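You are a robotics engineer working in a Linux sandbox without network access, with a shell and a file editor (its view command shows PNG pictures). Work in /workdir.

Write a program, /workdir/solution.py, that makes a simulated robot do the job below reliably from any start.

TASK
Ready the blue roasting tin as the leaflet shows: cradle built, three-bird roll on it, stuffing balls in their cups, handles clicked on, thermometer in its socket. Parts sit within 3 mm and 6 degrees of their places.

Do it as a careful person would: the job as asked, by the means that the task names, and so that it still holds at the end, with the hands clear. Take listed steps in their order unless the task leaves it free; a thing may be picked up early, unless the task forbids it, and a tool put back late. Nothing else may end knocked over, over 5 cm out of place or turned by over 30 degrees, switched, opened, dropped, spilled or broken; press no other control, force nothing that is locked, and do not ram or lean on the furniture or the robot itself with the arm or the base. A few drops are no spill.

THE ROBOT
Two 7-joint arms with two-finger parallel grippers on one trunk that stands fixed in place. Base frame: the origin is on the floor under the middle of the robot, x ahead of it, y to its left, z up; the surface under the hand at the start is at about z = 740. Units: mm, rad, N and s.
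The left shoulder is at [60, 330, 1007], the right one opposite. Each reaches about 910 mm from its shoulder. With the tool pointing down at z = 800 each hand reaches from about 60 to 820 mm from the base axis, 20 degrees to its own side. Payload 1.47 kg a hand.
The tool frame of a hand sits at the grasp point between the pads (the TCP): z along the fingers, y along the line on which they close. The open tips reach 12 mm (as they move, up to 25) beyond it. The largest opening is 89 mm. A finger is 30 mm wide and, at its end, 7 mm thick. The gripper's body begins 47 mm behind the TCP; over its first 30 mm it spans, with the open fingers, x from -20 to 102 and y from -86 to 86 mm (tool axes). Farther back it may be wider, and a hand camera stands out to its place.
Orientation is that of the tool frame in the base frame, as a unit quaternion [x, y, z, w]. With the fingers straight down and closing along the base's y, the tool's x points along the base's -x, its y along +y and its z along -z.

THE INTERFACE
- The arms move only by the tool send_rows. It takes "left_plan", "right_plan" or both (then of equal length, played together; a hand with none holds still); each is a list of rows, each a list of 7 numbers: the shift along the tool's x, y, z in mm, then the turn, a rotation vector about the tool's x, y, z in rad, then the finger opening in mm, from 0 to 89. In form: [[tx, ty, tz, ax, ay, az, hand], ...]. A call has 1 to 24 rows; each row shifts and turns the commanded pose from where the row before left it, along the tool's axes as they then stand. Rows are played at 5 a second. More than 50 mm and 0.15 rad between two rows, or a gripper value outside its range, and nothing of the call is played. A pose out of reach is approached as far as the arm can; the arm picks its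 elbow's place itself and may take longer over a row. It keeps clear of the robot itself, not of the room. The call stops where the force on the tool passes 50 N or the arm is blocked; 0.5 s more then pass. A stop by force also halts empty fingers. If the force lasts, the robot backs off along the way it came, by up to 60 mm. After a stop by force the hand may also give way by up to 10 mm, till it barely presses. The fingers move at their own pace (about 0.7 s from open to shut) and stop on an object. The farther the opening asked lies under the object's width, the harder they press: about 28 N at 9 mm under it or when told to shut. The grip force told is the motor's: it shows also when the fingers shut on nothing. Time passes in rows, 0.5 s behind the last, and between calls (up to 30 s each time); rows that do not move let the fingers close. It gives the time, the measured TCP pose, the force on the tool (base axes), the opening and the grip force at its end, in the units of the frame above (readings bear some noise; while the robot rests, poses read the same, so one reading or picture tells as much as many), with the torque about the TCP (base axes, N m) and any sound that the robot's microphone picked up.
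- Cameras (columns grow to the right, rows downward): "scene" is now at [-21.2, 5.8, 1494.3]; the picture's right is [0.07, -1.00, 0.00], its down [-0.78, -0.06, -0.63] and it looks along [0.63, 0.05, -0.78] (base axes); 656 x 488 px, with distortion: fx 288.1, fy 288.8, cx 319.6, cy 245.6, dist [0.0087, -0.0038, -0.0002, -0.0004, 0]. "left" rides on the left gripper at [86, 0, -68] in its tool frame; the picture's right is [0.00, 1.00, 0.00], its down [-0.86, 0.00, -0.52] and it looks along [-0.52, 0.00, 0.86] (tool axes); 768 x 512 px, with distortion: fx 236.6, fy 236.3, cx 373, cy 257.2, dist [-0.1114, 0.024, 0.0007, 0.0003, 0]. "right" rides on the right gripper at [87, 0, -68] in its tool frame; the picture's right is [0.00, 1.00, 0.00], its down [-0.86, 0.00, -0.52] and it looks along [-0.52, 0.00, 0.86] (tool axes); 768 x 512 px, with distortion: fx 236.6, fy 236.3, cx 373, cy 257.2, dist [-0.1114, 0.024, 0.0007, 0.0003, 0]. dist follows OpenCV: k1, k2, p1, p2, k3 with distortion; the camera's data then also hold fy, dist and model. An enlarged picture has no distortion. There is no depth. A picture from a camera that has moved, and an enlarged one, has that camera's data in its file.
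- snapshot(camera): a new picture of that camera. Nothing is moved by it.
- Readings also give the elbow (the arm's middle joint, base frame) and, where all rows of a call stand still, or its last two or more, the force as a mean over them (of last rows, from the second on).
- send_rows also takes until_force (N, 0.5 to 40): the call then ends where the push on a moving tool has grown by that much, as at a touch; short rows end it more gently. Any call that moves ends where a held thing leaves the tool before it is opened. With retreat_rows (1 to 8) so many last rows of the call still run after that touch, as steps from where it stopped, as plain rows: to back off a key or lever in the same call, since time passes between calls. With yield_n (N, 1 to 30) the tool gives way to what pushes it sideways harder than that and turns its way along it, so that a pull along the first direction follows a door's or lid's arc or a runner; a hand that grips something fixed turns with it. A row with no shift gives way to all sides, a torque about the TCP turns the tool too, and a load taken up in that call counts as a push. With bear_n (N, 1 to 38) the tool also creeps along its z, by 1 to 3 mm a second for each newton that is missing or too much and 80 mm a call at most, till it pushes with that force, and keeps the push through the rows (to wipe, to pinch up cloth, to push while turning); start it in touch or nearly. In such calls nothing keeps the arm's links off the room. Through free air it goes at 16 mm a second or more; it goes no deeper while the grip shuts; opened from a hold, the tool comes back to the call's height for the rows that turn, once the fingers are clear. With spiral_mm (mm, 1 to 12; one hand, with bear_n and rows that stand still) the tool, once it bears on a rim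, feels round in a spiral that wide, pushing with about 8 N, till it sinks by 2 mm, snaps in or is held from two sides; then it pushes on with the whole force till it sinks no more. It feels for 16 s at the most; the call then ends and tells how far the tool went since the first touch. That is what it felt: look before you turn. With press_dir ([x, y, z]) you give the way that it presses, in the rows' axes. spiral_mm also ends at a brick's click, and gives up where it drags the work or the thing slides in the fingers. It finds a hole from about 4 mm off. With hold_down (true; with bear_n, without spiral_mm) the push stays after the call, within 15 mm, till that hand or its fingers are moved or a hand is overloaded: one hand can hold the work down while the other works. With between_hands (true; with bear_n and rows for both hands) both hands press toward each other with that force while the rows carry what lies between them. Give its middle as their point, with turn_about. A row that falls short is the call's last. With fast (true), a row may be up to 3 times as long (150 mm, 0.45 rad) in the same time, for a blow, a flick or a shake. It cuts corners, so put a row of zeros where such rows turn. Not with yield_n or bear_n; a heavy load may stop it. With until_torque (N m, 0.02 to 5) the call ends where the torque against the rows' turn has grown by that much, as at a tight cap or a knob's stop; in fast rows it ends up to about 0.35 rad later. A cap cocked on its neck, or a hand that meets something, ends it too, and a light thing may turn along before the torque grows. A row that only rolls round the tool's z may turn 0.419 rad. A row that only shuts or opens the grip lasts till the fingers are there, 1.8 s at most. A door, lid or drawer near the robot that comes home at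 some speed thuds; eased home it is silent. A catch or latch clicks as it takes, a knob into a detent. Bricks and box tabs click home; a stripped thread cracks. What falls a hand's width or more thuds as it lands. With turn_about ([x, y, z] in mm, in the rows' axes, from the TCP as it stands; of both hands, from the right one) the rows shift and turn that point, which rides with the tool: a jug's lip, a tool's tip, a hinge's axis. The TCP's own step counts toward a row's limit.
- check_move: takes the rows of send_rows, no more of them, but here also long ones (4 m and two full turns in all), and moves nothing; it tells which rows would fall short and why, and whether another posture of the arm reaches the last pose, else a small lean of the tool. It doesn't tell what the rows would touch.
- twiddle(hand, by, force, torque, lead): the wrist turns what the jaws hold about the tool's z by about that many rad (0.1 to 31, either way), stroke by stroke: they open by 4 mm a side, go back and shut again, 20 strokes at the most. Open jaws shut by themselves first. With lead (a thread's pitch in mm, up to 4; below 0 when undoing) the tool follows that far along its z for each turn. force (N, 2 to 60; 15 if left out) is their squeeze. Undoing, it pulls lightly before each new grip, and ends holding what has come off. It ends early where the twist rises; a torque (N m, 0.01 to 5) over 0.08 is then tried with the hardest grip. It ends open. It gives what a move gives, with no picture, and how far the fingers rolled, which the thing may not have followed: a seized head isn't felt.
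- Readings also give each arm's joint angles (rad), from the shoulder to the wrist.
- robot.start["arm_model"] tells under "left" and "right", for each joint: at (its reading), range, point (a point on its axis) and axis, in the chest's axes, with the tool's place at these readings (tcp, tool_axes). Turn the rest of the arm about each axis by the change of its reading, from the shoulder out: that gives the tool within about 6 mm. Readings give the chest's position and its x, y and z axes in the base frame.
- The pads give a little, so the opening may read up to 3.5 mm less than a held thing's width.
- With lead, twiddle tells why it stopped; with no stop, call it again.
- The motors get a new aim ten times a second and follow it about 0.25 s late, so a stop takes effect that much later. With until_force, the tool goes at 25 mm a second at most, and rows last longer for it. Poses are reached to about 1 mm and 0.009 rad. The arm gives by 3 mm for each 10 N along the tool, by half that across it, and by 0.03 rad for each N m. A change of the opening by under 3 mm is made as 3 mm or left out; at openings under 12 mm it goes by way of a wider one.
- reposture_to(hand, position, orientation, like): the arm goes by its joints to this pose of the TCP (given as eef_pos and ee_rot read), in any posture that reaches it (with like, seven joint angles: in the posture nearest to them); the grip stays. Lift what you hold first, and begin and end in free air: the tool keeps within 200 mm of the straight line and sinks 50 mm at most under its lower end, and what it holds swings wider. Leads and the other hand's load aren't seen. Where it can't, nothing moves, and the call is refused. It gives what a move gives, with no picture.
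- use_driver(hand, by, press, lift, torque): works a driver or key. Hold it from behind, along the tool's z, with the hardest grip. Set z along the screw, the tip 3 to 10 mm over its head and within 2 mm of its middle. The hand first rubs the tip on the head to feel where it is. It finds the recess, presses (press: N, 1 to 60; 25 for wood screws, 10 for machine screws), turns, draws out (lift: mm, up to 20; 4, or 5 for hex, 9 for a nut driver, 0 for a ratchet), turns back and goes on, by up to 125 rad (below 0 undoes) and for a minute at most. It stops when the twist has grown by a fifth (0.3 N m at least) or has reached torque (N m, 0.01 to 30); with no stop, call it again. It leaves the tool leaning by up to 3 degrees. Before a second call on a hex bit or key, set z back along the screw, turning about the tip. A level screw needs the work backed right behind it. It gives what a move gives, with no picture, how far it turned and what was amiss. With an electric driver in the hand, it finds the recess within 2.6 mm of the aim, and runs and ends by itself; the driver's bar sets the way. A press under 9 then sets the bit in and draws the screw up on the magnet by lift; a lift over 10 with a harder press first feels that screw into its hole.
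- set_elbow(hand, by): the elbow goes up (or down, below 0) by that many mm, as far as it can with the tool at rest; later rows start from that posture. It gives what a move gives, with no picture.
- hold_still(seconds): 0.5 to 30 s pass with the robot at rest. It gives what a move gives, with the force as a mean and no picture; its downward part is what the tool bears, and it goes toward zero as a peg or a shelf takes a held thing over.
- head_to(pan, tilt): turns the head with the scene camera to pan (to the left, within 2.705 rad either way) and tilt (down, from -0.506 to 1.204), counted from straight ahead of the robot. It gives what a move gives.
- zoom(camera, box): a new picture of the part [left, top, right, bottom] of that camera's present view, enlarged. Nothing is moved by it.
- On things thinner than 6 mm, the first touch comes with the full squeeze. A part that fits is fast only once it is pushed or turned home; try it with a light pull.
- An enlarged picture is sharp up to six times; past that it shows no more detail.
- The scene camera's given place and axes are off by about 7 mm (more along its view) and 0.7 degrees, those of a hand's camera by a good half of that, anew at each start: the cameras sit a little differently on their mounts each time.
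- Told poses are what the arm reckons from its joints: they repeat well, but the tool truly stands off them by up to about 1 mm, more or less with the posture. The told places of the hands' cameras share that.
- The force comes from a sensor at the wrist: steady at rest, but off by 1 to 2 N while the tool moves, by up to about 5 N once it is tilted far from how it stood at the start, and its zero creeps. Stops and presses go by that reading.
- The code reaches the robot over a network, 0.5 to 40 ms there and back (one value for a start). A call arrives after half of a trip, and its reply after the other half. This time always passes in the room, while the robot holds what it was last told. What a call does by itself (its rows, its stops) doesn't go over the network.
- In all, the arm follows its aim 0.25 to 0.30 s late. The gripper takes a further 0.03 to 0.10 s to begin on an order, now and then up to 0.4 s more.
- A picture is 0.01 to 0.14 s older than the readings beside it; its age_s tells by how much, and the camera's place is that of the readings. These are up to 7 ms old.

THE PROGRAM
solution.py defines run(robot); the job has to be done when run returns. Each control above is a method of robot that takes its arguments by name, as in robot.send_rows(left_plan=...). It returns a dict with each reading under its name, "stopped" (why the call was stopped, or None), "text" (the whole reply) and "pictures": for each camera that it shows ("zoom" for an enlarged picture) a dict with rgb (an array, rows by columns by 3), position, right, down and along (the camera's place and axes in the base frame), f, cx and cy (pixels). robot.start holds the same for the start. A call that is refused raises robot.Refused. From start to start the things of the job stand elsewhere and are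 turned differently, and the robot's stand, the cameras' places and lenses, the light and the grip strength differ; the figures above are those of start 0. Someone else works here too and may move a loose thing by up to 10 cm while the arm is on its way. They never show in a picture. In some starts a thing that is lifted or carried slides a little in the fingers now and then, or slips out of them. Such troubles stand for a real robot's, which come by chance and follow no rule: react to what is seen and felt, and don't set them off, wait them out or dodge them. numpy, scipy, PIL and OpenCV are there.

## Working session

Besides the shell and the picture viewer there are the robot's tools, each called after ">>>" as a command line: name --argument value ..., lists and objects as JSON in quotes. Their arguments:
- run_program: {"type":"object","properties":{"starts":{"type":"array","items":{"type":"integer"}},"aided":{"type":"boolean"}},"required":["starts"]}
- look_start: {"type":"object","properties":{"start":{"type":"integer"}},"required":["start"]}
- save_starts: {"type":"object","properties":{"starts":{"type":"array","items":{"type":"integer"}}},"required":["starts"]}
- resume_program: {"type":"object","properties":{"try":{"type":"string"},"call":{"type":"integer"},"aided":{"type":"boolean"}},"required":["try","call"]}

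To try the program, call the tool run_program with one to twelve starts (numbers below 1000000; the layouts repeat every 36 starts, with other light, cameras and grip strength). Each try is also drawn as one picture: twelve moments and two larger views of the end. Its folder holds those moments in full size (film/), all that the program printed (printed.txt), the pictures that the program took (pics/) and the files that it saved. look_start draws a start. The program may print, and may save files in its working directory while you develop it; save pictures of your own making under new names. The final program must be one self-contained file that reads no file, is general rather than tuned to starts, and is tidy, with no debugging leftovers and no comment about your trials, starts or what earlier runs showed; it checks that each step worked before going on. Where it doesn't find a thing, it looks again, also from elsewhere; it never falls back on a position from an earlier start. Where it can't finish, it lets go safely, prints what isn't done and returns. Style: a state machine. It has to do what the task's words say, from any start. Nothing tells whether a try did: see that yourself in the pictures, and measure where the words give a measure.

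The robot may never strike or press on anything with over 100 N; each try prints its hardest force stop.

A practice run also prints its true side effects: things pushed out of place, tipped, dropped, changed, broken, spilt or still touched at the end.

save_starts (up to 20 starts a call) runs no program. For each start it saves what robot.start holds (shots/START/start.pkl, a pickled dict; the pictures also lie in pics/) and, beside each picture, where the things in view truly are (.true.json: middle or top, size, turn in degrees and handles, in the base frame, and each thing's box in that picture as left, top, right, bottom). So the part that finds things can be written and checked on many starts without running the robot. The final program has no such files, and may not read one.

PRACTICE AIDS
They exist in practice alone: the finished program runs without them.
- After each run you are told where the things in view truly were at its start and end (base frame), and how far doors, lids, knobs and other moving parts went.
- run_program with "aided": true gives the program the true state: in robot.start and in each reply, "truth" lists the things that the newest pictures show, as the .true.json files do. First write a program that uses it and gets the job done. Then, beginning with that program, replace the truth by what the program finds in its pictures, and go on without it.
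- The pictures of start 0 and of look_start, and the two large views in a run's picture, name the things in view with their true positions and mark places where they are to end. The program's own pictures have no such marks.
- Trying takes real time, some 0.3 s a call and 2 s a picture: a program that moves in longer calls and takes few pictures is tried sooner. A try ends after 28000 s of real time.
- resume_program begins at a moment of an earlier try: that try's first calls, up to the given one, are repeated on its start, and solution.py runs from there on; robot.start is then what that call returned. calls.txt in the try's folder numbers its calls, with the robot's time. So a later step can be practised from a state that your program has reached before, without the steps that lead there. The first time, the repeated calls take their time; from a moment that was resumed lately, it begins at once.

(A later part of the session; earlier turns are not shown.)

```bash
cd /workdir && cat src/80_job.py
```

```text
# ---------------------------------------------------------------- the job

PATIENCE, TOLERANCE = 8, 2.1
PATIENCE = 5  #dev
ROUND_THE_TIN = [(0, 0), (-240, 130), (-240, -130), (0, 280), (0, -280), (170, 130), (170, -130), (-240, 360), (-240, -360)]
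PROBES = [(0.0, 0.0)] + [radius * turn(Z, angle)[:2, 0] for radius, step in ((1.6, 60), (3.1, 36))
                         for angle in range(0, 360, step)]


class State(Enum):
    START = auto()
    CALIBRATE = auto()
    SURVEY = auto()
    SEARCH = auto()
    CONFIRM = auto()
    CHOOSE = auto()
    AIM = auto()
    DRAG = auto()
    GRASP = auto()
    LIFT = auto()
    CARRY = auto()
    SEAT = auto()
    RELEASE = auto()
    CLICK = auto()
    CHECK = auto()
    INSPECT = auto()
    RECOVER = auto()
    FINISH = auto()
    DONE = auto()


def round_about(thing, margin):
    """Points that frame a thing in a picture."""
    skin = thing.kind.shape.skin
    return carry(thing.pose, list(itertools.product(*zip(skin.min(0) - margin, skin.max(0) + margin))))


def squared_up(T):
    """The pose (tool frame) of a part, once the pads have centred it and pressed its sides flat against them."""
    normal = T[:3, np.abs(T[1, :3]).argmax()]
    out = twist([0, 0, 0, *np.degrees(np.cross(normal * np.sign(normal[1]), Y))]) @ T
    out[:3, 3] = T[:3, 3]
    return out


class Job:
    """The state machine. Each state is a method that returns the next state; a Setback leads to RECOVER.

    setbacks, and shifts of parts on the table, are counted since the last part went in. seen is the held part's pose as
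    the hand's camera last had it. leads are spots near which a missing part may be, and suspects may be such parts."""

    def __init__(self, robot):
        self.robot = robot
        self.hands = [Hand(robot, "left"), Hand(robot, "right")]
        self.scene = Camera(robot, "scene")
        self.world = World(tuple(self.hands))
        self.move = self.seen = self.trouble = None
        self.calibrated, self.setbacks, self.shifts = False, 0, 0
        self.inspections, self.leads, self.suspects = [], [], []

    def run(self, state=State.START):
        while state is not State.DONE:
            log("==", state.name); checkpoint(self, state)  #dev
            try:
                state = getattr(self, state.name.lower())()
            except Exception as setback:
                if not isinstance(setback, Setback): import traceback; traceback.print_exc()  #dev
                log("SETBACK", setback); print("setback in", state.name, setback)  #dev
                self.trouble, state = setback, State.FINISH if state is State.RECOVER else State.RECOVER

    # ------------------------------------------------------------ moving and looking

    @property
    def hand(self):
        return self.hands[0]

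    def use(self, hand):
        """Makes this the working hand, with the other one out of the way."""
        if hand is not self.hand:
            self.park()
            self.world.move_tin(self.world.tin.pose @ inverse(self.hand.bias) @ hand.bias)
            self.hands.reverse()

    def swing(self, goal):
        if not self.hand.swing_to(goal):
            raise Setback("the arm was stopped on its way")

    def park(self):
        if not self.hand.parked:
            self.travel(self.hand.gate)
            self.swing(self.hand.rest)
            self.hand.parked = True

    def travel(self, goal):
        """Takes the working hand to goal on a clear path, and brings an elbow that has drifted back up."""
        hand, held, clutter = self.hand, self.world.held, self.world.clutter()
        if hand.parked:
            hand.parked = False
            self.swing(hand.gate)
        if goal is hand.aim:
            return
        legs = plan_path(hand, goal, clutter, carry(held.pose, held.kind.shape.skin[::2]) if held else None)
        if legs is None:
            raise Setback("there is no clear way for the arm")
        for stretch in stretches(legs):
            if not hand.follow(stretch, 160 if held else 220):
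                raise Setback("the arm was stopped on its way")
            drift = np.linalg.norm(hand.elbow - posture(hand.side, hand.aim)[1])
            if drift > np.clip(clutter.round_arm(hand.side, hand.aim) - 20, 25, 70):
                hand.swing_to(hand.aim)

    def overview(self):
        self.park()
        pose, pictures = camera_pose(self.scene.lens), []
        for xs, ys in itertools.product(((150, 530), (530, 930)), ((-520, -140), (-140, 240), (240, 640))):
            pictures.append(self.scene.picture(pose, list(itertools.product(xs, ys, (TABLE, TABLE + 40)))))
        return Overview(from_above(pictures, (120, -560), (1000, 700)))

    def beside(self, hover, step):
        """A free pose about step (tool axes) from hover, on either side; hover itself if there is none."""
        hand, clutter = self.hand, self.world.clutter()
        poses = (raised(hover, up) @ shift(*np.multiply(step, share)) for up in (0, 20) for share in (1, -1, 0.6, -0.6))
        return next((T for T in poses if strain(hand.side, T) < 9 and clutter.round(hand.side, T, hand.opening) > 12),
                    hover)

    def look(self, points, *poses):
        pictures = []
        for T in poses:
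            self.travel(T)
            pictures.append(self.hand.picture(points))
        return pictures

    def find_tin_in(self, picture, span):
        T = self.world.fit([picture], self.world.tin, span)
        if T is None:
            raise Setback("the tin isn't where it was")
        return T

    def sight_tin(self, pictures):
        """Blends these pictures into what is known of the tin's pose (if it has moved, they alone count).

        The cameras' poses are then shifted to match, so that the pictures measure against the tin."""
        world = self.world
        T = world.fit(pictures, world.tin, [6, 6, 1, 0.2, 0.2, 2])
        if T is None or support(pictures, TIN.shape, T) < 0.45:
            raise Setback("the tin isn't where it was")
        change = untwist(inverse(world.tin.pose) @ T)
        world.sightings = 1 if np.linalg.norm(change[:2]) > 4 or abs(change[5]) > 1.2 else world.sightings + 1
        world.move_tin(world.tin.pose @ twist(change * max(1 / world.sightings, 0.4)))
        for picture in pictures:
            picture.pose = world.tin.pose @ inverse(T) @ picture.pose

    # ------------------------------------------------------------ states: getting to know the table

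    def start(self):
        for hand in self.hands:
            hand.parked = hand.parked or (hand.swing_to(hand.gate) and hand.swing_to(hand.rest))
        view = self.overview()
        self.world.room.pose = self.world.find_room(view.picture, 170)
        self.world.find_leaflets(view)
        self.world.find_tin(view)
        return State.CALIBRATE

    def calibrate(self):
        """Corrects the mounts of all cameras by their views of the tin, and measures where the side wall stands."""
        world, tin, reckoned = self.world, self.world.tin, {}
        corner = carry(world.room.pose, [(-40, 40, 0), (-40, -400, 0), (550, 40, 0)])
        for hand in world.hands:
            self.use(hand)
            hand.opening, views = 89.0, []
            for distance, twist_by in ((280, 0), (240, 75), (240, -75)):
                T = viewpoint(hand, world.clutter(), tin.pose[:3, 3], distance, twist_by)
                if T is not None:
                    picture, = self.look(np.r_[round_about(tin, 25), carry(T, FINGERS.points)], T)
                    slide = 18 if views else 48
                    views.append((picture, self.find_tin_in(picture, [slide, slide, 16, 0.7, 0.7, 3])))
                    world.move_tin(views[-1][1])
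            if not views:
                raise Setback("the tin is out of reach")
            fingers = finger_views([picture for picture, _ in views])
            hand.camera.mount, off, tip = calibrate(
                (TIN.shape, [20, 20, 0, 0.2, 0.2, 3], [(picture, tin.pose, T) for picture, T in views]),
                (FINGERS, [0.3, 0.3, 0.3, 0, 0, 0], fingers))
            proofs = [support([picture], TIN.shape, tin.pose @ off) for picture, _ in views]
            proofs.append(np.mean([support([picture], FINGERS, tool @ tip) for picture, tool, _ in fingers]))
            log("mount", hand.name, untwist(hand.camera.mount), pv(tin.pose @ off), "tip", tip[:3, 3], np.round(proofs, 2))  #dev
            if min(proofs) < 0.45 or np.linalg.norm(tip[:3, 3]) > 5:
                raise Setback("the views of the tin and of the fingers don't agree")
            world.move_tin(tin.pose @ off)
            hand.move_tip(tip)
            reckoned[hand] = tin.pose
            if hand.side > 0:
                world.room.pose = world.find_room(*self.look(corner, hand.gate), 45)
        for hand in world.hands:
            hand.bias = inverse(tin.pose) @ reckoned[hand]
        self.park()
        of_tin, of_room = (self.scene.picture(camera_pose(self.scene.lens), points) for points in (round_about(tin, 50), corner))
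        self.scene.mount, *_ = calibrate(
            (TIN.shape, [0.3, 0.3, 0.3, 0.05, 0.05, 0.1], [(of_tin, tin.pose, self.find_tin_in(of_tin, [48, 48, 0, 0, 0, 3]))]),
            (ROOM.shape, [1, 1, 0.3, 0, 0, 0.1], [(of_room, world.room.pose, world.find_room(of_room, 45))]))
        log("mount scene", untwist(self.scene.mount))  #dev
        self.calibrated, world.sightings = True, 1
        return State.SURVEY

    def survey(self):
        world, view = self.world, self.overview()
        world.find_leaflets(view)
        world.find_tin(view)
        world.forget_absent(view)
        self.suspects += world.find_parts(view)
        self.leads += list(world.tin.pose[:2, 3] + ROUND_THE_TIN)
        return State.CARRY if world.held else State.CHOOSE

    def look_round(self, point, distance, frame):
        """Pictures of the points in frame, from several sides of point, with the handiest hand; none if it is out of reach."""
        for hand in sorted(self.hands, key=lambda hand: np.linalg.norm(point - shoulder(hand.side)) - 150 * (hand is self.hand)):
            twists = np.array([65, 0, -65]) + (0, 0, 25, -25)[self.setbacks % 4]
            poses = [viewpoint(hand, self.world.clutter(), point, distance, twist_by) for twist_by in twists]
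            poses = [T for T in poses if T is not None]
            if len(poses) > 1:
                self.use(hand)
                hand.opening = 89.0
                return self.look(frame, *poses)
        return []

    @property
    def certainty(self):
        """The proof at which a part that was missing counts as found."""
        return 0.52 - 0.02 * self.setbacks

    def search(self):
        """Looks at the table round the next lead, for all that is missing or has shifted."""
        world, point = self.world, np.r_[self.leads.pop(0)[:2], TABLE]
        pictures = self.look_round(point, 290, point + list(itertools.product((-170, 170), (-170, 170), [0])))
        if pictures:
            log("searching", point, [p.number for p in pictures]); _SEARCHES.append((_plain(self, {}, self.robot), point, [(p.number, p.pose, p.tool, p.fingers) for p in pictures])); pickle.dump(_SEARCHES, open("searches.pkl", "wb"))  #dev
            world.take_stock(pictures)
            for kind in PARTS:
                self.suspects += world.find_strays(pictures, kind, point, 190, self.certainty + 0.08)
        return State.CHOOSE

    def confirm(self):
        """Takes a close look at what may be a missing part."""
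        thing = self.suspects.pop(0)
        point = thing.pose[:3, 3]
        pictures = self.look_round(point, 230, round_about(thing, 35)) if self.world.missing(thing.kind) else []
        if pictures:
            log("searching", point, [p.number for p in pictures], "close", thing.kind.name); _SEARCHES.append((_plain(self, {}, self.robot), point, [(p.number, p.pose, p.tool, p.fingers) for p in pictures])); pickle.dump(_SEARCHES, open("searches.pkl", "wb"))  #dev
            self.world.find_strays(pictures, thing.kind, point, 35, self.certainty)
        return State.CHOOSE

    def choose(self):
        world = self.world
        if self.suspects:
            return State.CONFIRM
        if self.leads and any(map(world.missing, PARTS)):
            return State.SEARCH
        world.adopt()
        place, self.leads = world.due(), []
        stage = place and place.kind
        if stage in (ROLL, HANDLE, None) and stage not in self.inspections:
            self.inspections.append(stage)
            return State.INSPECT
        if not place:
            return State.FINISH
        things = [thing for thing in world.loose if thing.kind is place.kind]
        if world.missing(place.kind) and not (things and self.setbacks > 1):
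            raise Setback(f"a {place.kind.name} is not in sight")
        if self.shifts > PATIENCE:
            raise Setback(f"shifting the {place.kind.name} doesn't bring it within reach")
        astray = [thing for thing in things if world.in_tin(thing.pose[:3, 3])]
        self.move = plan_step(world, self.hands, astray or things, place) or plan_step(world, self.hands, things, place)
        if not self.move:
            self.lose_sight_of((astray or things)[0], "can't be brought to its place")
        log("move", self.move.hand.name, place.kind.name, pv(self.move.pick), "->", pv(self.move.put), self.move.place is not None)  #dev
        return State.AIM

    # ------------------------------------------------------------ states: taking a part

    def lose_sight_of(self, thing, why="isn't where it was"):
        self.world.loose.remove(thing)
        self.world.doubts.append(thing)
        self.leads.append(thing.pose[:3, 3])
        raise Setback(f"the {thing.kind.name} {why}")

    def aim(self):
        world, thing, hover = self.world, self.move.thing, backed(self.move.pick)
        self.use(self.move.hand)
        self.hand.opening = self.move.opening
        pictures = self.look(round_about(thing, 22), self.beside(hover, thing.kind.sidestep), hover)
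        T = world.fit(pictures, thing, level_span(thing.pose, 10, 6, 3, 1), level_span(thing.pose, 6, 4, 6, 8))
        if T is None:
            self.lose_sight_of(thing)
        thing.pose = T
        planned, self.move = self.move, plan_step(world, [self.hand], [thing], world.due())
        if not self.move or (planned.grip and not self.move.grip):
            self.shifts += 1
            return State.CHOOSE
        return State.GRASP if self.move.grip else State.DRAG

    def approach(self):
        """Brings the open fingers to the move's pick pose, with a last look at the part on the way."""
        hand, move, thing = self.hand, self.move, self.move.thing
        hand.opening = move.opening
        if max(apart(hand.aim, backed(move.pick))) > 8:
            self.travel(backed(move.pick))
        hand.go(backed(move.pick, 32))
        pictures = [hand.picture(round_about(thing, 15))]
        if self.world.share_shown(pictures, thing) > 0.35:
            T = self.world.fit(pictures, thing, level_span(thing.pose, 8, 5))
            if T is None or apart(T, thing.pose)[0] > 4:
                hand.go(backed(move.pick))
                self.lose_sight_of(thing)
        if hand.feel(move.pick, 15, 4) and hand.pose[2, 3] > move.pick[2, 3] + (1.5 if move.grip else 5.5):
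            hand.go(backed(move.pick))
            raise Setback("the fingers met something on their way down")

    def drag(self):
        hand, move = self.hand, self.move
        self.approach()
        for _ in range(6):
            if not hand.feel(raised(move.put, hand.aim[2, 3] - move.put[2, 3]), 25, 14):
                break
        hand.go(backed(hand.aim))
        self.world.loose.remove(move.thing)
        self.leads.append(move.put[:3, 3])
        self.shifts += 1
        return State.SURVEY

    def grasp(self):
        world, hand, move, kind = self.world, self.hand, self.move, self.move.thing.kind
        self.approach()
        if move.grip.sink and not hand.stopped:
            hand.feel(backed(move.pick, -move.grip.sink), 3, 1.5)
        if kind.squeeze:
            hand.pinch(move.grip.width - kind.bite, kind.squeeze)
        else:
            hand.open_to(move.grip.width - kind.bite)
        if not self.gripping():
            hand.open_to(move.opening)
            hand.go(backed(move.pick))
            raise Setback(f"the fingers missed the {kind.name}")
        world.loose.remove(move.thing)
        world.held = held = Thing(kind, inverse(hand.pose) @ move.pick @ inverse(move.grip.pose))
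        log("held", untwist(held.pose @ move.grip.pose))  #dev
        held.pose[1, 3] = inverse(move.grip.pose)[1, 3]
        if kind in (FRAME, HANDLE):
            held.pose = squared_up(held.pose)
        if kind is not BALL:
            self.seen = self.fit_held(self.picture_held(), held.pose, (2.5, 1.5, 2.5), (0.7, 1.5, 0.7))
        return State.LIFT

    def gripping(self):
        """Whether the fingers bear on the part. A light squeeze is noisy, so it is read twice before it counts as none."""
        hand = self.hand
        if hand.squeeze < 0.5:
            hand.play([hand.aim])
        return 2.5 < hand.gap < self.move.grip.width + 3 and hand.squeeze >= 0.5

    def picture_held(self):
        held = self.world.held
        return self.hand.picture(round_about(Thing(held.kind, self.hand.pose @ held.pose), 10))

    def fit_held(self, picture, pose, slides, turns):
        """The held part's pose in the tool frame as the picture has it, within slides and turns (tool axes) of pose."""
        kind, axes = self.world.held.kind, np.abs(pose[:3, :3].T).round(1)
        T = self.world.fit([picture], Thing(kind.squashed or kind, picture.tool @ pose), np.r_[axes @ slides, axes @ turns])
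        if T is not None: log("  in hand", untwist(inverse(picture.tool) @ T @ self.move.grip.pose))  #dev
        return pose if T is None else inverse(picture.tool) @ T

    def has_slid(self):
        """Whether the held part has moved in the fingers since it was last seen; if so, its pose is corrected."""
        held = self.world.held
        if not self.gripping():
            raise Setback(f"the {held.kind.name} has slipped out of the fingers")
        if held.kind is BALL:
            return False
        picture, shape = self.picture_held(), (held.kind.squashed or held.kind).shape
        poses = [self.seen, self.fit_held(picture, self.seen, (5, 0, 5), (0, 5, 0)),
                 self.fit_held(picture, self.seen, (15, 0, 15), (0, 25, 0))]
        proofs = [support([picture], shape, picture.tool @ pose) for pose in poses]
        log("  slid?", np.round(proofs, 2))  #dev
        if max(proofs) < 0.3 and self.move.place:
            raise Setback(f"the {held.kind.name} isn't where it was in the fingers")
        now = poses[np.argmax(proofs - np.array([0, 0.08, 0.13]))]
        if now is self.seen:
            return False
        log("SLID", untwist(now @ inverse(self.seen))); print("slid", held.kind.name, untwist(now @ inverse(self.seen)).round(1))  #dev
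        held.pose, self.seen = now @ inverse(self.seen) @ held.pose, now
        return True

    def lift(self):
        """Lifts the part. One that is caught, or is slipping but still held, is set down again to be taken afresh."""
        hand, held, low = self.hand, self.world.held, self.hand.aim
        if hand.go(raised(low, 50), 60):
            self.has_slid()
            return State.CARRY
        if not self.gripping():
            raise Setback(f"the {held.kind.name} didn't come up")
        print("put back", held.kind.name); log("PUT BACK")  #dev
        hand.feel(low, 15, 2.5)
        held.pose, self.move.place = inverse(hand.pose) @ self.move.thing.pose, None
        return State.RELEASE

    # ------------------------------------------------------------ states: putting it in its place

    def goal_aside(self):
        """Where to lay the held part down on the table, or None. Fingers that reach under it let go of it a little higher."""
        world, move, held = self.world, self.move, self.world.held
        planned = move.put @ inverse(move.grip.pose)
        others = (rest_spots(world, Thing(held.kind, planned), lay) for lay in held.kind.lays)
        for spots in itertools.chain([[planned] * move.shifts], others):
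            goals = [raised(T @ twin, by) for T in spots for twin in held.kind.twins for by in (0, 2.5, 5)]
            goal = plan_put(world, self.hand, move.grip.width, goals) if goals else None
            if goal is not None:
                return goal
        return None

    def carry(self):
        world, hand, move, held = self.world, self.hand, self.move, self.world.held
        seat = None if move.grip.rough else plan_put(world, hand, move.grip.width, seats(world, world.due()))
        aside = self.goal_aside() if seat is None or self.setbacks % 3 == 2 else None
        goal, move.place = (seat, world.due()) if aside is None else (aside, None)
        if goal is None:
            raise Setback(f"there is nowhere to put the {held.kind.name}")
        move.put = goal @ inverse(held.pose)
        self.travel(raised(move.put, 50))
        if move.place:
            on_tin = inverse(world.tin.pose) @ goal
            self.sight_tin([hand.picture(round_about(world.tin, 10))])
            goal = world.tin.pose @ on_tin
            if held.kind is HANDLE:
                goal = self.over_pegs(goal)
        if self.has_slid():
            return State.CARRY
        move.put = goal @ inverse(held.pose)
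        return State.SEAT

    def over_pegs(self, goal):
        """A handle's goal, set over the pegs of its frame as they stand: a frame can lean in its slot."""
        world, hover = self.world, self.hand.aim
        frame = min((part for part in world.placed if part.kind is FRAME), key=lambda part: apart(part.pose, goal)[0])
        pictures = self.look(round_about(frame, 8), self.beside(hover, (0, 45, 0)), self.beside(hover, (0, -45, 0)))
        self.travel(hover)
        T = world.fit(pictures, frame, [2, 2, 2, 0.3, 3, 0.6])
        if T is None:
            raise Setback("a frame isn't in its slot")
        return flat(*carry(T, (0, 0, 87))[:2], goal[2, 3], yaw_of(goal) + wrap(yaw_of(T) - yaw_of(frame.pose)))

    def seat(self):
        hand, move, kind = self.hand, self.move, self.world.held.kind
        if not move.place:
            hand.feel(raised(move.put, 7), 25, 4)
        elif kind is FRAME:
            self.tip_in()
        elif kind in (HANDLE, THERMOMETER):
            self.enter(raised(move.put, move.place.entry + 3), 9)
        elif kind is BALL:
            if self.enter(raised(move.put, 24), 19):
                hand.feel(raised(move.put, 5), 3, 2)
        else:
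            hand.settle(raised(move.put, move.place.entry + 4))
        if not (move.place and kind is HANDLE):
            hand.feel(raised(hand.aim, move.put[2, 3] - hand.aim[2, 3] - 2.5), *{BALL: (3, 2), ROLL: (3, 3)}.get(kind, (5, 5)))
        height = hand.pose[2, 3] - move.put[2, 3]
        log("seat height", height, "error", hand.pose[:2, 3] - move.put[:2, 3])  #dev
        if not self.gripping():
            raise Setback(f"the {kind.name} has slipped out of the fingers")
        if move.place and height > (4 if kind is FRAME else 7):
            raise Setback(f"the {kind.name} doesn't go down into its place")
        if move.place and kind is THERMOMETER:
            deeper = (raised(move.put, -depth) for depth in (18, 12, 6))
            hand.feel(next((T for T in deeper if self.world.clutter().round_hand(T, hand.gap + 6) > 1.5), hand.aim), 8, 4)
        return State.RELEASE

    def enter(self, above, depth):
        """Lowers the held part from above by depth; where it is stopped, tries again to the side. True if it had to."""
        hand = self.hand
        for probe in PROBES:
            hand.settle(shift(*probe) @ above)
            if not hand.feel(raised(hand.aim, -depth), 3, 5):
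                log("entered at", probe)  #dev
                return any(probe)
            hand.go(raised(hand.aim, above[2, 3] - hand.aim[2, 3]), 30)
            if not self.gripping():
                break
        raise Setback(f"the {self.world.held.kind.name} doesn't find its way in")

    def tip_in(self):
        """Enters a frame in its slot: one corner first, along to the slot's end, and then the other corner."""
        hand, held = self.hand, self.world.held
        frame = self.move.put @ held.pose
        end = -np.sign(frame[:3, 1] @ (frame[:3, 3] - shoulder(hand.side)))

        def tool(inset, height, tilt):
            corner = shift(0, end * 57.8)
            return frame @ corner @ shift(0, -end * inset, height) @ turn(X, -end * tilt) @ inverse(held.pose @ corner)

        self.enter(tool(2.5, 23, 3.5), 8.5)
        correction = shift(*(hand.aim[:3, 3] - tool(2.5, 14.5, 3.5)[:3, 3]))
        hand.feel(correction @ tool(-1.5, 14.5, 3.5), 3, 2.5)
        correction = shift(*(hand.aim[:3, 3] - tool(0, 14.5, 3.5)[:3, 3]))
        hand.feel(correction @ tool(0, 14.5, 0), 6, 6)
        log("tipped in", correction[:3, 3], hand.pose[2, 3] - self.move.put[2, 3])  #dev

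    def release(self):
        world, hand, move = self.world, self.hand, self.move
        move.thing.pose, world.held = hand.pose @ world.held.pose, None
        world.loose.append(move.thing)
        hand.open_to(move.grip.width + move.thing.kind.slack)
        hand.go(backed(hand.aim, 25), 40)
        hand.go(backed(hand.aim, 45))
        if move.place:
            return State.CLICK if move.thing.kind is HANDLE else State.CHECK
        self.shifts += 1
        self.setbacks += self.setbacks % 3 == 2
        return State.CHOOSE

    def click(self):
        """Presses a handle home with the shut fingers: at its middle, and if need be toward each end."""
        hand, hover, handle = self.hand, self.hand.aim, self.move.thing
        lowest = carry(hover, (-13 * np.clip(10 * hover[2, 0], -1, 1), 0, fingertips(0)))
        hand.open_to(0)
        for along in (0, 35, -35):
            above = shift(*(carry(handle.pose, (along, 0, 12)) - lowest)) @ hover
            hand.go(above)
            clicked = hand.feel(raised(above, -14), 5, 4) and (hand.snapped or hand.press(32))
            log("click", clicked, hand.pose[2, 3] - above[2, 3])  #dev
            hand.go(above, 40)
            if clicked:
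                break
        hand.opening = self.move.opening
        hand.go(hover)
        handle.pose = raised(handle.pose, -self.move.place.drop)
        if not clicked:
            raise Setback("the handle doesn't click on")
        return State.CHECK

    def check(self):
        hover, place = self.hand.aim, self.move.place
        self.world.install(self.move.thing, place)
        pictures = self.look(round_about(self.world.tin, 10), hover, self.beside(hover, place.kind.sidestep))
        self.sight_tin(pictures)
        if not self.world.verify(pictures, place, TOLERANCE + 0.2 * self.setbacks):
            self.leads.append(self.world.tin.pose[:3, 3])
            raise Setback(f"the {place.kind.name} doesn't sit right")
        self.setbacks = self.shifts = 0
        return State.CHOOSE

    def inspect(self):
        """Another look at the uppermost parts, which only lie in their places and could have been shifted since."""
        world, hand = self.world, self.hand
        poses = (viewpoint(hand, world.clutter(), carry(world.tin.pose, (x, 0, 20)), 250) for x in (-50, 50))
        pictures = self.look(round_about(world.tin, 10), *(T for T in poses if T is not None))
        if pictures:
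            self.sight_tin(pictures)
            bare = any(thing.kind is ROLL and not world.in_tin(thing.pose[:3, 3]) for thing in world.loose)
            topped = any(part.kind is HANDLE for part in world.placed)
            world.verify_shown(pictures, (FRAME, ROD) if bare else (ROLL, BALL), 4.2 if topped else 3.0)
            self.leads.append(world.tin.pose[:3, 3])
        return State.CHOOSE

    # ------------------------------------------------------------ states: trouble, and the end

    def recover(self):
        world, hand = self.world, self.hand
        self.setbacks += 1
        if self.move:
            self.move.hand.failures += [self.move.put] if world.held else [self.move.pick]
        if not hand.parked and hand.aim[2, 3] < TABLE + 150:
            hand.feel(within_reach(hand.side, raised(hand.aim, 40)), 25, 15)
        dropped = world.held and not self.gripping()
        if dropped:
            print("LOST", world.held.kind.name, hand.pose[:3, 3].round(), _CALLS[0]); log("LOST", world.held.kind.name)  #dev
            world.held, self.leads = None, [hand.pose[:3, 3]]
        if self.setbacks > PATIENCE:
            return State.FINISH
        if not self.calibrated:
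            return State.START
        if dropped:
            return State.INSPECT
        return State.CHOOSE if self.leads and not world.held else State.SURVEY

    def finish(self):
        world, hand = self.world, self.hand
        if world.held:
            with suppress(Exception):
                goal = self.goal_aside()
                self.travel(tool_pose((*free_spots(world)[0], 900), 0) if goal is None
                            else raised(goal @ inverse(world.held.pose), 30))
            with suppress(Exception):
                if not hand.parked:
                    hand.feel(raised(hand.aim, TABLE - carry(hand.aim, world.held.skin)[:, 2].min()), 15, 4)
                    hand.open_to(self.move.opening)
                    hand.go(backed(hand.aim))
                    world.held = None
        with suppress(Exception):
            self.park()
        undone = Counter(place.kind.name for place in world.places if not place.part)
        if undone:
            print(f"Stopped because {self.trouble}. Not in place:", ", ".join(f"{n} x {name}" for name, n in undone.items()))
        return State.DONE


def run(robot):
    Job(robot).run()
```

```bash
cd /workdir && sed -n 922,1035p runs/064_start49/log.txt | sed 's/ q \[[^]]*\]//; s/ e \[[^]]*\]//' | cut -c1-200
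```

```text
play 1 {}
    r t 525.9 [ 513.15 -319.31  779.76] F [0.  0.2 0.2] M [-0.02  0.    0.01] gap 30.4 4.9  
play 1 {}
    r t 526.7 [ 513.15 -319.31  779.76] F [0.  0.3 0.2] M [-0.04  0.    0.01] gap 30.4 5.0  
held [ 0.15 -0.51 -0.12 -0.11  0.23  0.  ]
== LIFT
play 6 {}
    r t 528.4 [ 512.75 -319.01  829.96] F [-0.1  0.3 -0.3] M [-0.05 -0.01  0.02] gap 30.4 4.7  
== CARRY
checkpoint 42 call 324
play 24 {}
    r t 534.0 [649.75 -39.91 828.46] F [-0.1  0.1 -0.1] M [-0.02 -0.02  0.02] gap 30.4 5.0  
    zoom 109 [43, 163, 485, 458]
  fit tin (564.8 60.0 740.2 yaw -90.1 z -0.001 0.001 1.000) moved [-0.4   0.31  0.23  0.07 -0.04  0.01] proof 0.71
== SEAT
checkpoint 43 call 326
play 4 {}
    r t 535.7 [649.95 -40.01 802.86] F [ 0.   0.1 -0.2] M [-0.02 -0.01  0.01] gap 30.4 5.0  
play 2 {}
    r t 536.7 [649.85 -38.91 802.86] F [ 0.   0.1 -0.3] M [-0.01 -0.01  0.02] gap 30.4 5.3  
play 2 {}
    r t 537.6 [650.05 -40.01 802.76] F [-0.2  0.2 -0.2] M [-0.05 -0.04  0.02] gap 30.4 4.7  
play 2 {}
    r t 538.6 [650.05 -40.01 802.76] F [-0.1  0.1 -0.1] M [-0.03 -0.03  0.02] gap 30.4 5.1  
play 2 {}
    r t 539.6 [649.85 -38.91 802.56] F [ 0.   0.2 -0.3] M [-0.04 -0.01  0.02] gap 30.4 4.6  
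play 24 {'until_force': 5}
    r t 544.9 [649.75 -39.51 783.96] F [ 0.   0.2 -0.3] M [-0.04 -0.01  0.02] gap 30.4 5.0  
entered at (0.0, 0.0)
play 13 {'until_force': 2}
    r t 547.1 [649.65 -39.31 779.66] F [ 0.1  0.2 -0.2] M [-0.03  0.01  0.01] gap 30.4 4.6 stopped in row 8 (right hand): the force on the tool changed by as much as was asked; the  
seat height 0.86 error [-0.32  0.19]
== RELEASE
checkpoint 44 call 333
play 1 {}
    r t 548.1 [649.65 -39.41 779.66] F [0.1 0.2 0.1] M [-0.03  0.01  0.01] gap 36.4 0.0  
play 5 {}
    r t 549.7 [649.65 -39.31 804.96] F [ 0.   0.2 -0.3] M [-0.04  0.01  0.01] gap 36.4 0.0  
play 6 {}
    r t 551.4 [650.05 -39.51 849.46] F [0.  0.1 0. ] M [-0.03 -0.01  0.01] gap 36.4 0.1  
== CHECK
    zoom 110 [43, 154, 471, 440]
play 5 {}
    r t 553.1 [691.25 -39.21 849.56] F [0.  0.  0.1] M [ 0.   -0.02  0.01] gap 36.4 0.1  
    zoom 111 [43, 189, 459, 467]
  fit tin (564.9 59.6 740.2 yaw -90.1 z -0.001 0.002 1.000) moved [ 0.11  0.21  0.2   0.08 -0.09  0.05] proof 0.71
  fit ball (649.5 -39.1 759.0 yaw -90.1 z 0.000 0.000 1.000) moved [-0.4  -0.73 -0.27  0.    0.    0.  ] proof 1.0
placed ball [-0.4  -0.73 -0.27  0.    0.    0.  ]
== CHOOSE
checkpoint 45 call 339
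move right ball (763.5 -180.6 774.8 yaw 15.0 z 0.118 0.032 -0.993) -> (648.1 92.5 778.8 yaw -0.1 z 0.122 -0.000 -0.993) True
== AIM
play 8 {}
    r t 556.8 [ 687.79 -201.28  835.82] F [0.5 0.4 0.2] M [-0.07  0.06  0.  ] gap 41.6 0.1  
    zoom 112 [217, 23, 530, 232]
play 6 {}
    r t 558.6 [ 755.29 -183.28  844.32] F [ 0.  -0.1  0.1] M [0.01 0.   0.01] gap 41.6 0.0  
    zoom 113 [263, 175, 487, 325]
  fit ball (764.6 -179.3 755.3 yaw 0.0 z 0.000 0.000 1.000) moved [-1.19  0.74 -0.02  0.    0.    0.  ] proof 1.0
  fit ball (764.6 -179.3 755.3 yaw 0.0 z 0.000 0.000 1.000) moved [-1.19  0.74 -0.02  0.    0.    0.  ] proof 1.0
== GRASP
play 6 {}
    r t 561.1 [ 758.39 -181.38  806.02] F [-0.1  0.1  0. ] M [-0.03 -0.01  0.02] gap 41.6 0.1  
    zoom 114 [258, 202, 490, 356]
  fit ball (764.7 -179.3 755.3 yaw 0.0 z 0.000 0.000 1.000) moved [ 0.06  0.01 -0.    0.    0.    0.  ] proof 1.0
play 11 {'until_force': 4}
    r t 564.0 [ 761.79 -180.38  774.92] F [ 0.2  0.1 -0.1] M [-0.01  0.02  0.01] gap 41.6 0.1  
play 1 {}
    r t 564.9 [ 761.79 -180.38  775.02] F [ 0.1  0.1 -0.1] M [-0.01  0.01  0.01] gap 30.4 7.0  
play 1 {}
    r t 565.7 [ 761.79 -180.38  775.02] F [ 0.2  0.2 -0.1] M [-0.03  0.02  0.01] gap 30.4 6.3  
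held [ 0.57 -0.35  0.35 -0.36  0.13 -0.17]
== LIFT
play 6 {}
    r t 567.5 [ 761.49 -180.48  824.72] F [ 0.1  0.  -0.4] M [0.01 0.01 0.02] gap 30.4 5.9  
== CARRY
checkpoint 46 call 349
play 24 {}
    r t 573.2 [643.4   89.99 868.72] F [ 0.3  0.2 -0.7] M [-0.03  0.04  0.01] gap 30.4 6.0  
play 4 {}
    r t 574.5 [646.8   92.39 829.22] F [ 0.1  0.  -0.5] M [0.   0.   0.02] gap 30.4 6.3  
    zoom 115 [152, 148, 691, 507]
  fit tin (564.4 59.8 740.7 yaw -90.1 z -0.000 0.001 1.000) moved [-0.14 -0.31  0.66  0.01 -0.08  0.01] proof 0.78
== SEAT
checkpoint 47 call 352
play 4 {}
    r t 576.2 [646.8   92.59 803.02] F [ 0.1  0.1 -0.5] M [-0.02  0.01  0.01] gap 30.4 6.5  
play 2 {}
    r t 577.2 [646.8   92.59 803.12] F [ 0.1  0.  -0.4] M [-0.02  0.    0.02] gap 30.4 6.6  
play 2 {}
    r t 578.2 [647.8   92.89 802.82] F [ 0.1  0.  -0.4] M [0.   0.   0.02] gap 30.4 6.4  
play 2 {}
    r t 579.1 [648.    91.59 803.02] F [ 0.1  0.  -0.5] M [0.01 0.   0.01] gap 30.4 6.1  
play 2 {}
    r t 580.1 [646.7   92.49 802.92] F [ 0.2  0.1 -0.4] M [-0.01  0.03  0.01] gap 30.4 6.2  
play 24 {'until_force': 5}
    r t 585.5 [647.5   92.59 783.72] F [ 0.1  0.  -0.4] M [0.   0.   0.02] gap 30.4 6.8  
entered at (0.0, 0.0)
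play 13 {'until_force': 2}
    r t 588.4 [646.6   93.09 778.92] F [-0.3 -0.3  0.4] M [ 0.02 -0.04  0.02] gap 30.4 6.2 stopped in row 12 (right hand): the force on the tool changed by as much as was asked; the 
seat height -0.12 error [-0.77  0.63]
== RELEASE
checkpoint 48 call 359
play 1 {}
    r t 589.4 [646.5   93.09 778.72] F [ 0.  -0.2 -0.3] M [ 0.02 -0.02  0.02] gap 37.4 0.1  
play 5 {}
    r t 591.0 [643.4   92.59 803.32] F [ 0.2  0.2 -0.1] M [-0.04  0.02  0.01] gap 37.4 0.1  
play 6 {}
    r t 592.7 [638.8   92.49 848.42] F [ 0.3 -0.1 -0.2] M [0.01 0.04 0.01] gap 37.4 0.0  
== CHECK
    zoom 116 [172, 147, 659, 472]
    zoom 117 [172, 147, 659, 472]
  fit tin (564.2 59.8 740.3 yaw -90.2 z -0.001 0.001 1.000) moved [-0.05 -0.38  0.32  0.05 -0.04 -0.07] proof 0.8
  fit ball (650.3 93.1 759.3 yaw -90.1 z 0.000 0.000 1.000) moved [-0.57  0.08 -0.    0.    0.    0.  ] proof 0.98
```

```bash
cd /workdir && cat src/27_kinds.py && cat dev/fits.py | head -40
```

```text
def fingertips(gap):
    """How far the fingertips reach beyond the tool's origin at an opening."""
    return np.sqrt(55 ** 2 - (gap / 2 - 9) ** 2) - 30


@dataclass(eq=False)
class Grip:
    """A pose of the tool in a thing's frame, and how wide the thing is there. A rough grip only serves to shift it.

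    The fingers go deeper by sink unless they touch the floor first, as their rounded ends would squeeze a thin thing out."""

    pose: np.ndarray
    width: float
    cost: float = 0.0
    rough: bool = False
    sink: float = 0.0


@dataclass(eq=False)
class Kind:
    """A sort of thing.

    rests: the ways it lies on a floor at z = 0, under the sign by which it is then first noticed.
    period: the turn on the floor after which it looks the same. proof: the least support that counts as seen.
    twins: moves that leave it the same. The fingers come wider than a grip's width by margin, shut under it by bite and let
    go by slack. squeeze: the light grip force that food is held with. squashed: how it looks in the fingers, if they change it.
    sidestep leads from one close look at it to the next (tool axes). tumbles: more ways it may lie after a fall.
    lays: the ways it is laid down on the table between two moves, the handiest first; its last rest if none are given.
    leeway: how much farther than usual it may seem off its place, where it is hard to measure or its seat holds it."""

    name: str
    shape: Shape
    rests: dict
    period: float
    colour: str = ""
    proof: float = 0.4
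    count: int = 1
    twins: list = ()
    grips: list = ()
    margin: float = 10.0
    bite: float = 10.0
    slack: float = 10.0
    squeeze: float = None
    squashed: "Kind" = None
    spin_axis: int = None
    sidestep: tuple = (0, 45, 0)
    tumbles: list = ()
    lays: list = ()
    leeway: float = 0.0

    def __post_init__(self):
        self.lays = self.lays or [T for some in self.rests.values() for T in some][-1:]

    def locate(self, pictures, T, span, grain=0.7):
        span = np.array(span, float)
        if self is BALL:
            return locate_ball(pictures, T, span)
        if self.spin_axis is not None:
            span[3 + self.spin_axis] = 0
        return locate(pictures, self.shape, T, span, grain)


@dataclass(eq=False)
class Thing:
    kind: Kind
    pose: np.ndarray

    @property
    def skin(self):
        return carry(self.pose, self.kind.shape.skin)

    @property
    def solids(self):
        return self.kind.shape.solids_at(self.pose)


def grips(width, depth, pitches=(0,), rolls=(0,), offsets=(0,), alongs=(0,), at=np.eye(4), cost=0.0, rough=False, sink=0.0):
    """Grips from above that close along y, the fingertips depth beyond the point at.

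    alongs move that point along the thing's x, and offsets move the fingers along the tool's."""
    return [Grip(at @ shift(along) @ turn(X, 180) @ turn(Y, pitch) @ turn(X, roll) @ shift(offset, 0, depth - fingertips(width)),
                 width, cost + 0.03 * abs(offset + along) + 0.01 * abs(roll), rough, sink)
            for pitch, roll, offset, along in itertools.product(pitches, rolls, offsets, alongs)]


def spins(axis, angles, flips=(np.eye(4),)):
    return [turn(axis, angle) @ flip for angle in angles for flip in flips]


def handle_grips(pitch, roll):
    """Rough grips all along a handle, with the lowest corner of the open fingers just over the floor."""
    slope = np.abs((turn(Y, pitch) @ turn(X, roll))[2, :3])
    return grips(18, min((6 - slope[:2] @ (15, 21)) / slope[2], 0), (pitch,), (roll,), alongs=(0, 28, -28, 52, -52),
                 at=shift(pitch / 3), cost=0.02 * abs(pitch) + 0.05 * abs(roll), rough=True, sink=2)


HANDLE_SLANTS = [*itertools.product((0, 20, -20, 35, -35), (0, 10, -10)), (50, 0), (-50, 0), (0, 17), (0, -17)]
FINGERS, IN_STAND = fingers_shape(), shift(0, 0, 68)
POST_GRIPS = [grip for y, k, (pitch, z, offset, depth) in itertools.product((52.3, -52.3), (1, -1), (
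    (0, 62, 0, 4), (25, 66, 0, 8), (45, 63, -15, 3), (55, 64, -15, 2.6), (80, 66, 0, -0.5), (100, 66, 0, -0.5),
    (120, 56, 15, 2.4), (135, 56, 15, 3)))
    for grip in grips(11, depth, (k * pitch,), offsets=(k * offset,), at=shift(0, y, z), rough=True, sink=2)]
EDGE_GRIPS = [grip for k in (1, -1)
              for grip in grips(42.3, 2, at=shift(0, 0, 21.1) @ turn(Y, 90 * k) @ turn(Z, 90), cost=1.0, rough=True, sink=2)]
ROOM = Kind("table", room_shape(), {}, 360)
LEAFLET = Kind("leaflet", leaflet_shape(), {}, 360)
TIN = Kind("tin", tin_shape(), {"blue": [np.eye(4)]}, 180, "blue", 0.3)
TRAY = Kind("tray", tray_shape(), {"white": [np.eye(4)]}, 90, "white")
STAND = Kind("stand", stand_shape(), {"brown": [np.eye(4)]}, 0, "brown", 0.5)
FRAME = Kind("frame", frame_shape(), {"rack": [shift(0, 0, 8)]}, 180, proof=0.36, count=2, twins=HALF_TURNS,
             grips=grips(6, 0, (0, 8, 16, -8, -16), at=flat(0, 0, 19, 90)) + POST_GRIPS + EDGE_GRIPS, margin=14, slack=14,
             lays=[np.eye(4), shift(0, 0, 3) @ turn(Y, 90)],
             tumbles=[shift(0, 0, z) @ turn(Y, tilt) for z, tilt in ((1, 0), (3, 25), (3, 50), (3, 70), (3.5, 90), (22, 104))])
ROD = Kind("rod", rod_shape(), {"rack": [shift(0, 0, 19.5)], "lines": [shift(0, 0, 6)]}, 180, proof=0.28, count=5,
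           twins=spins(X, range(-30, 31, 5), HALF_TURNS),
           grips=grips(6.5, 7, (0, 10, -10), sink=1.5) + grips(6.5, 4.5, (0, 10, -10, 20, -20), cost=2.0, sink=3)
           + grips(6.5, 4.5, (0, 15, -15), alongs=(20, -20, 40, -40, 60, -60), rough=True, sink=3)
           + grips(6.5, 2, (10, -10), alongs=(0, 40, -40), cost=3.0, rough=True, sink=3),
           margin=9, slack=9, spin_axis=0, tumbles=[shift(0, 0, z) @ turn(Y, tilt) for z, tilt in ((40, 0), (28, 12), (28, -12))])
ROLL = Kind("roll", roll_shape(), {"meat": [shift(0, 0, 28.3)]}, 180, "meat", 0.3,
            twins=spins(X, range(-20, 21, 5), HALF_TURNS), grips=grips(55.5, 8, (0, 10, -10, 20, -20)),
            margin=15, bite=10.5, slack=8, squeeze=4.3, spin_axis=0, leeway=1.2, tumbles=[shift(0, 0, 60)],
            squashed=Kind("squashed roll", squashed_roll_shape(), {}, 180, proof=0.3, spin_axis=0))
BALL = Kind("ball", Sphere(15.5), {"crust": [shift(0, 0, 15.3)]}, 0, "crust", 0.45, count=8,
            twins=spins(Z, range(0, 360, 15)),
            grips=grips(31, 5, (0, 4, 7, 10, 16, 23, 30, -10), (0, 8, -8), (0, 4, -4))
            + grips(31, 3.5, (0, 4, 7, 10, 20), (15, -15, 21, -21), (0, 4), cost=0.5)
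            + grips(31, 5, (38,), rough=True) + grips(31, 3.5, (45, 50, 55), rough=True),
            margin=11, bite=2.6, slack=6, squeeze=2.3, sidestep=(-70, 0, 0), leeway=1.0, tumbles=[shift(0, 0, 50)])
HANDLE = Kind("handle", handle_shape(), {"red": [shift(0, 0, 7.5)]}, 180, "red", count=2, twins=HALF_TURNS,
              grips=grips(18, 0, (0, 10, -10, 20, -20))
              + [grip for pitch, roll in HANDLE_SLANTS for grip in handle_grips(pitch, roll)], slack=5, leeway=np.inf,
              tumbles=[shift(0, 0, 9) @ turn(X, 90), shift(0, 0, 45), shift(0, 0, 25) @ turn(Y, 15), shift(0, 0, 25) @ turn(Y, -15)])
THERMOMETER = Kind("thermometer", thermometer_shape(),
                   {"corners": [shift(0, 0, 19.4) @ turn(Y, 90), shift(0, 0, 20.5) @ turn(Y, 74.7)]}, 360, proof=0.28,
                   twins=spins(Z, range(0, 360, 10)),
                   grips=grips(39, 6, (0, 10, 20, 30))
                   + grips(39, 7, (-22, -30, -38, -45, -52), offsets=(0, 6), cost=0.5)
                   + grips(39, 7, (36, 42, 48), offsets=(0, -6, 6), cost=0.5)
                   + grips(39, 5, (60, -60, 75, -75, 90, -90, 105, -105, 120, -120), rough=True)
                   + grips(13, -7, (0, 20, -20), at=turn(X, 90), rough=True)
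                   + [grip for z in (-24, -36) for grip in grips(8, 5, (0, 15, -15, 30, -30, 45, -45), (0, 12, -12),
                                                                 at=shift(0, 0, z) @ turn(Y, 90), cost=1.0, rough=True)],
                   margin=11, slack=5, spin_axis=2, leeway=1.5,
                   tumbles=[IN_STAND, shift(0, 0, 6.7) @ turn(Y, 180), shift(0, 0, 25) @ turn(Y, 125)])
PARTS = FRAME, ROD, ROLL, BALL, HANDLE, THERMOMETER


class Rack:
    """The rack in which all the parts of a kind lie side by side: its own kind, their kind as one row, their slots."""

    def __init__(self, kind, shape, slots):
        self.kind, row = Kind("rack", shape, {}, 180), Shape()
        self.slots = [slot @ kind.rests["rack"][0] for slot in slots]
        for slot in self.slots:
            row.add(kind.shape, slot)
        self.row = Kind(kind.name + "s", row, {"rack": [np.eye(4)]}, 180, proof=kind.proof)


RACKS = {FRAME: Rack(FRAME, rack_shape((45, 50), (17, 31), 21), [shift(x) for x in (-24, 24)]),
         ROD: Rack(ROD, rack_shape((70, 77), (55, 65), 24), [shift(0, y) for y in range(-64, 65, 32)])}


@dataclass(eq=False)
class Place:
    """Where a part belongs in the tin's frame; part is what sits there.

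    Where the fingers have no room farther down, the part is let go of drop mm higher. It goes in from entry mm above that."""

    kind: Kind
    pose: np.ndarray
    entry: float
    drop: float = 0.0
    part: Thing = None


def leaflet_steps():
    """The places of all parts, in the leaflet's order. Places in one list may be filled in any order."""
    rods = [Place(ROD, shift(0, y, TIN_FLOOR + z), 14) for y, z in NOTCHES]
    return [[Place(FRAME, shift(x, 0, TIN_FLOOR), 20) for x in (SLOT_X, -SLOT_X)],
            rods[:1], rods[1:3], rods[3:],
            [Place(ROLL, shift(0, 0, TIN_FLOOR + 59.4), 3)],
            [Place(BALL, shift(x, y, TIN_FLOOR + 15.3), 3) for x, y in CUPS],
            [Place(HANDLE, flat(x, 0, TIN_FLOOR + 75.2 + 7.5, 90), 6, 6) for x in (SLOT_X, -SLOT_X)],
            [Place(THERMOMETER, shift(SOCKET_X, 0, TIN_FLOOR + 63.6), 14, 17.4)]]


import sys; sys.path.insert(0,'/workdir/dev')
import v; v.log=lambda *a:None
from v import *
import os,re
KINDS={k.name:k for k in (TIN,FRAME,ROD,ROLL,BALL,HANDLE,THERMOMETER,STAND,TRAY,ROLL.squashed)}
def rundir(r): return os.path.basename(sorted(glob.glob(f'/workdir/runs/{r}*'))[0])
def fits(r): return pickle.load(open(f'/workdir/runs/{rundir(r)}/fits.pkl','rb'))
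def pic(r,n,pose=None):
    d=rundir(r); z=zooms(d); own=len(re.findall(r'^ +zoom \d+ ',open(f'/workdir/runs/{d}/log.txt').read(),re.M)); p=load(d+'/',z[len(z)-own+n])
    if pose is not None: p.pose=pose
    return p
if __name__=='__main__':
    # fits.py RUN W COLS zoomnumbers...
    r=sys.argv[1]; F=fits(r); ims=[]
    for a in sys.argv[4:]:
        n=int(a.rstrip('x')); items=[]; p=pic(r,n)
        for name,nums,poses,T,proof in F:
            if n in nums: p.pose=poses[nums.index(n)]; items.append((KINDS[name].shape,T))
        im=draw(p,[] if a.endswith('x') else items[-3:],max(1,int(sys.argv[2])/768),0.75); cv2.putText(im,a,(5,25),0,0.8,(255,255,255),2); ims.append(cv2.resize(im,(int(sys.argv[2]),int(sys.argv[2])*2//3),interpolation=cv2.INTER_AREA))
    if os.path.exists('/workdir/m1.png'): os.remove('/workdir/m1.png')
    sheet(ims,int(sys.argv[3]))
```

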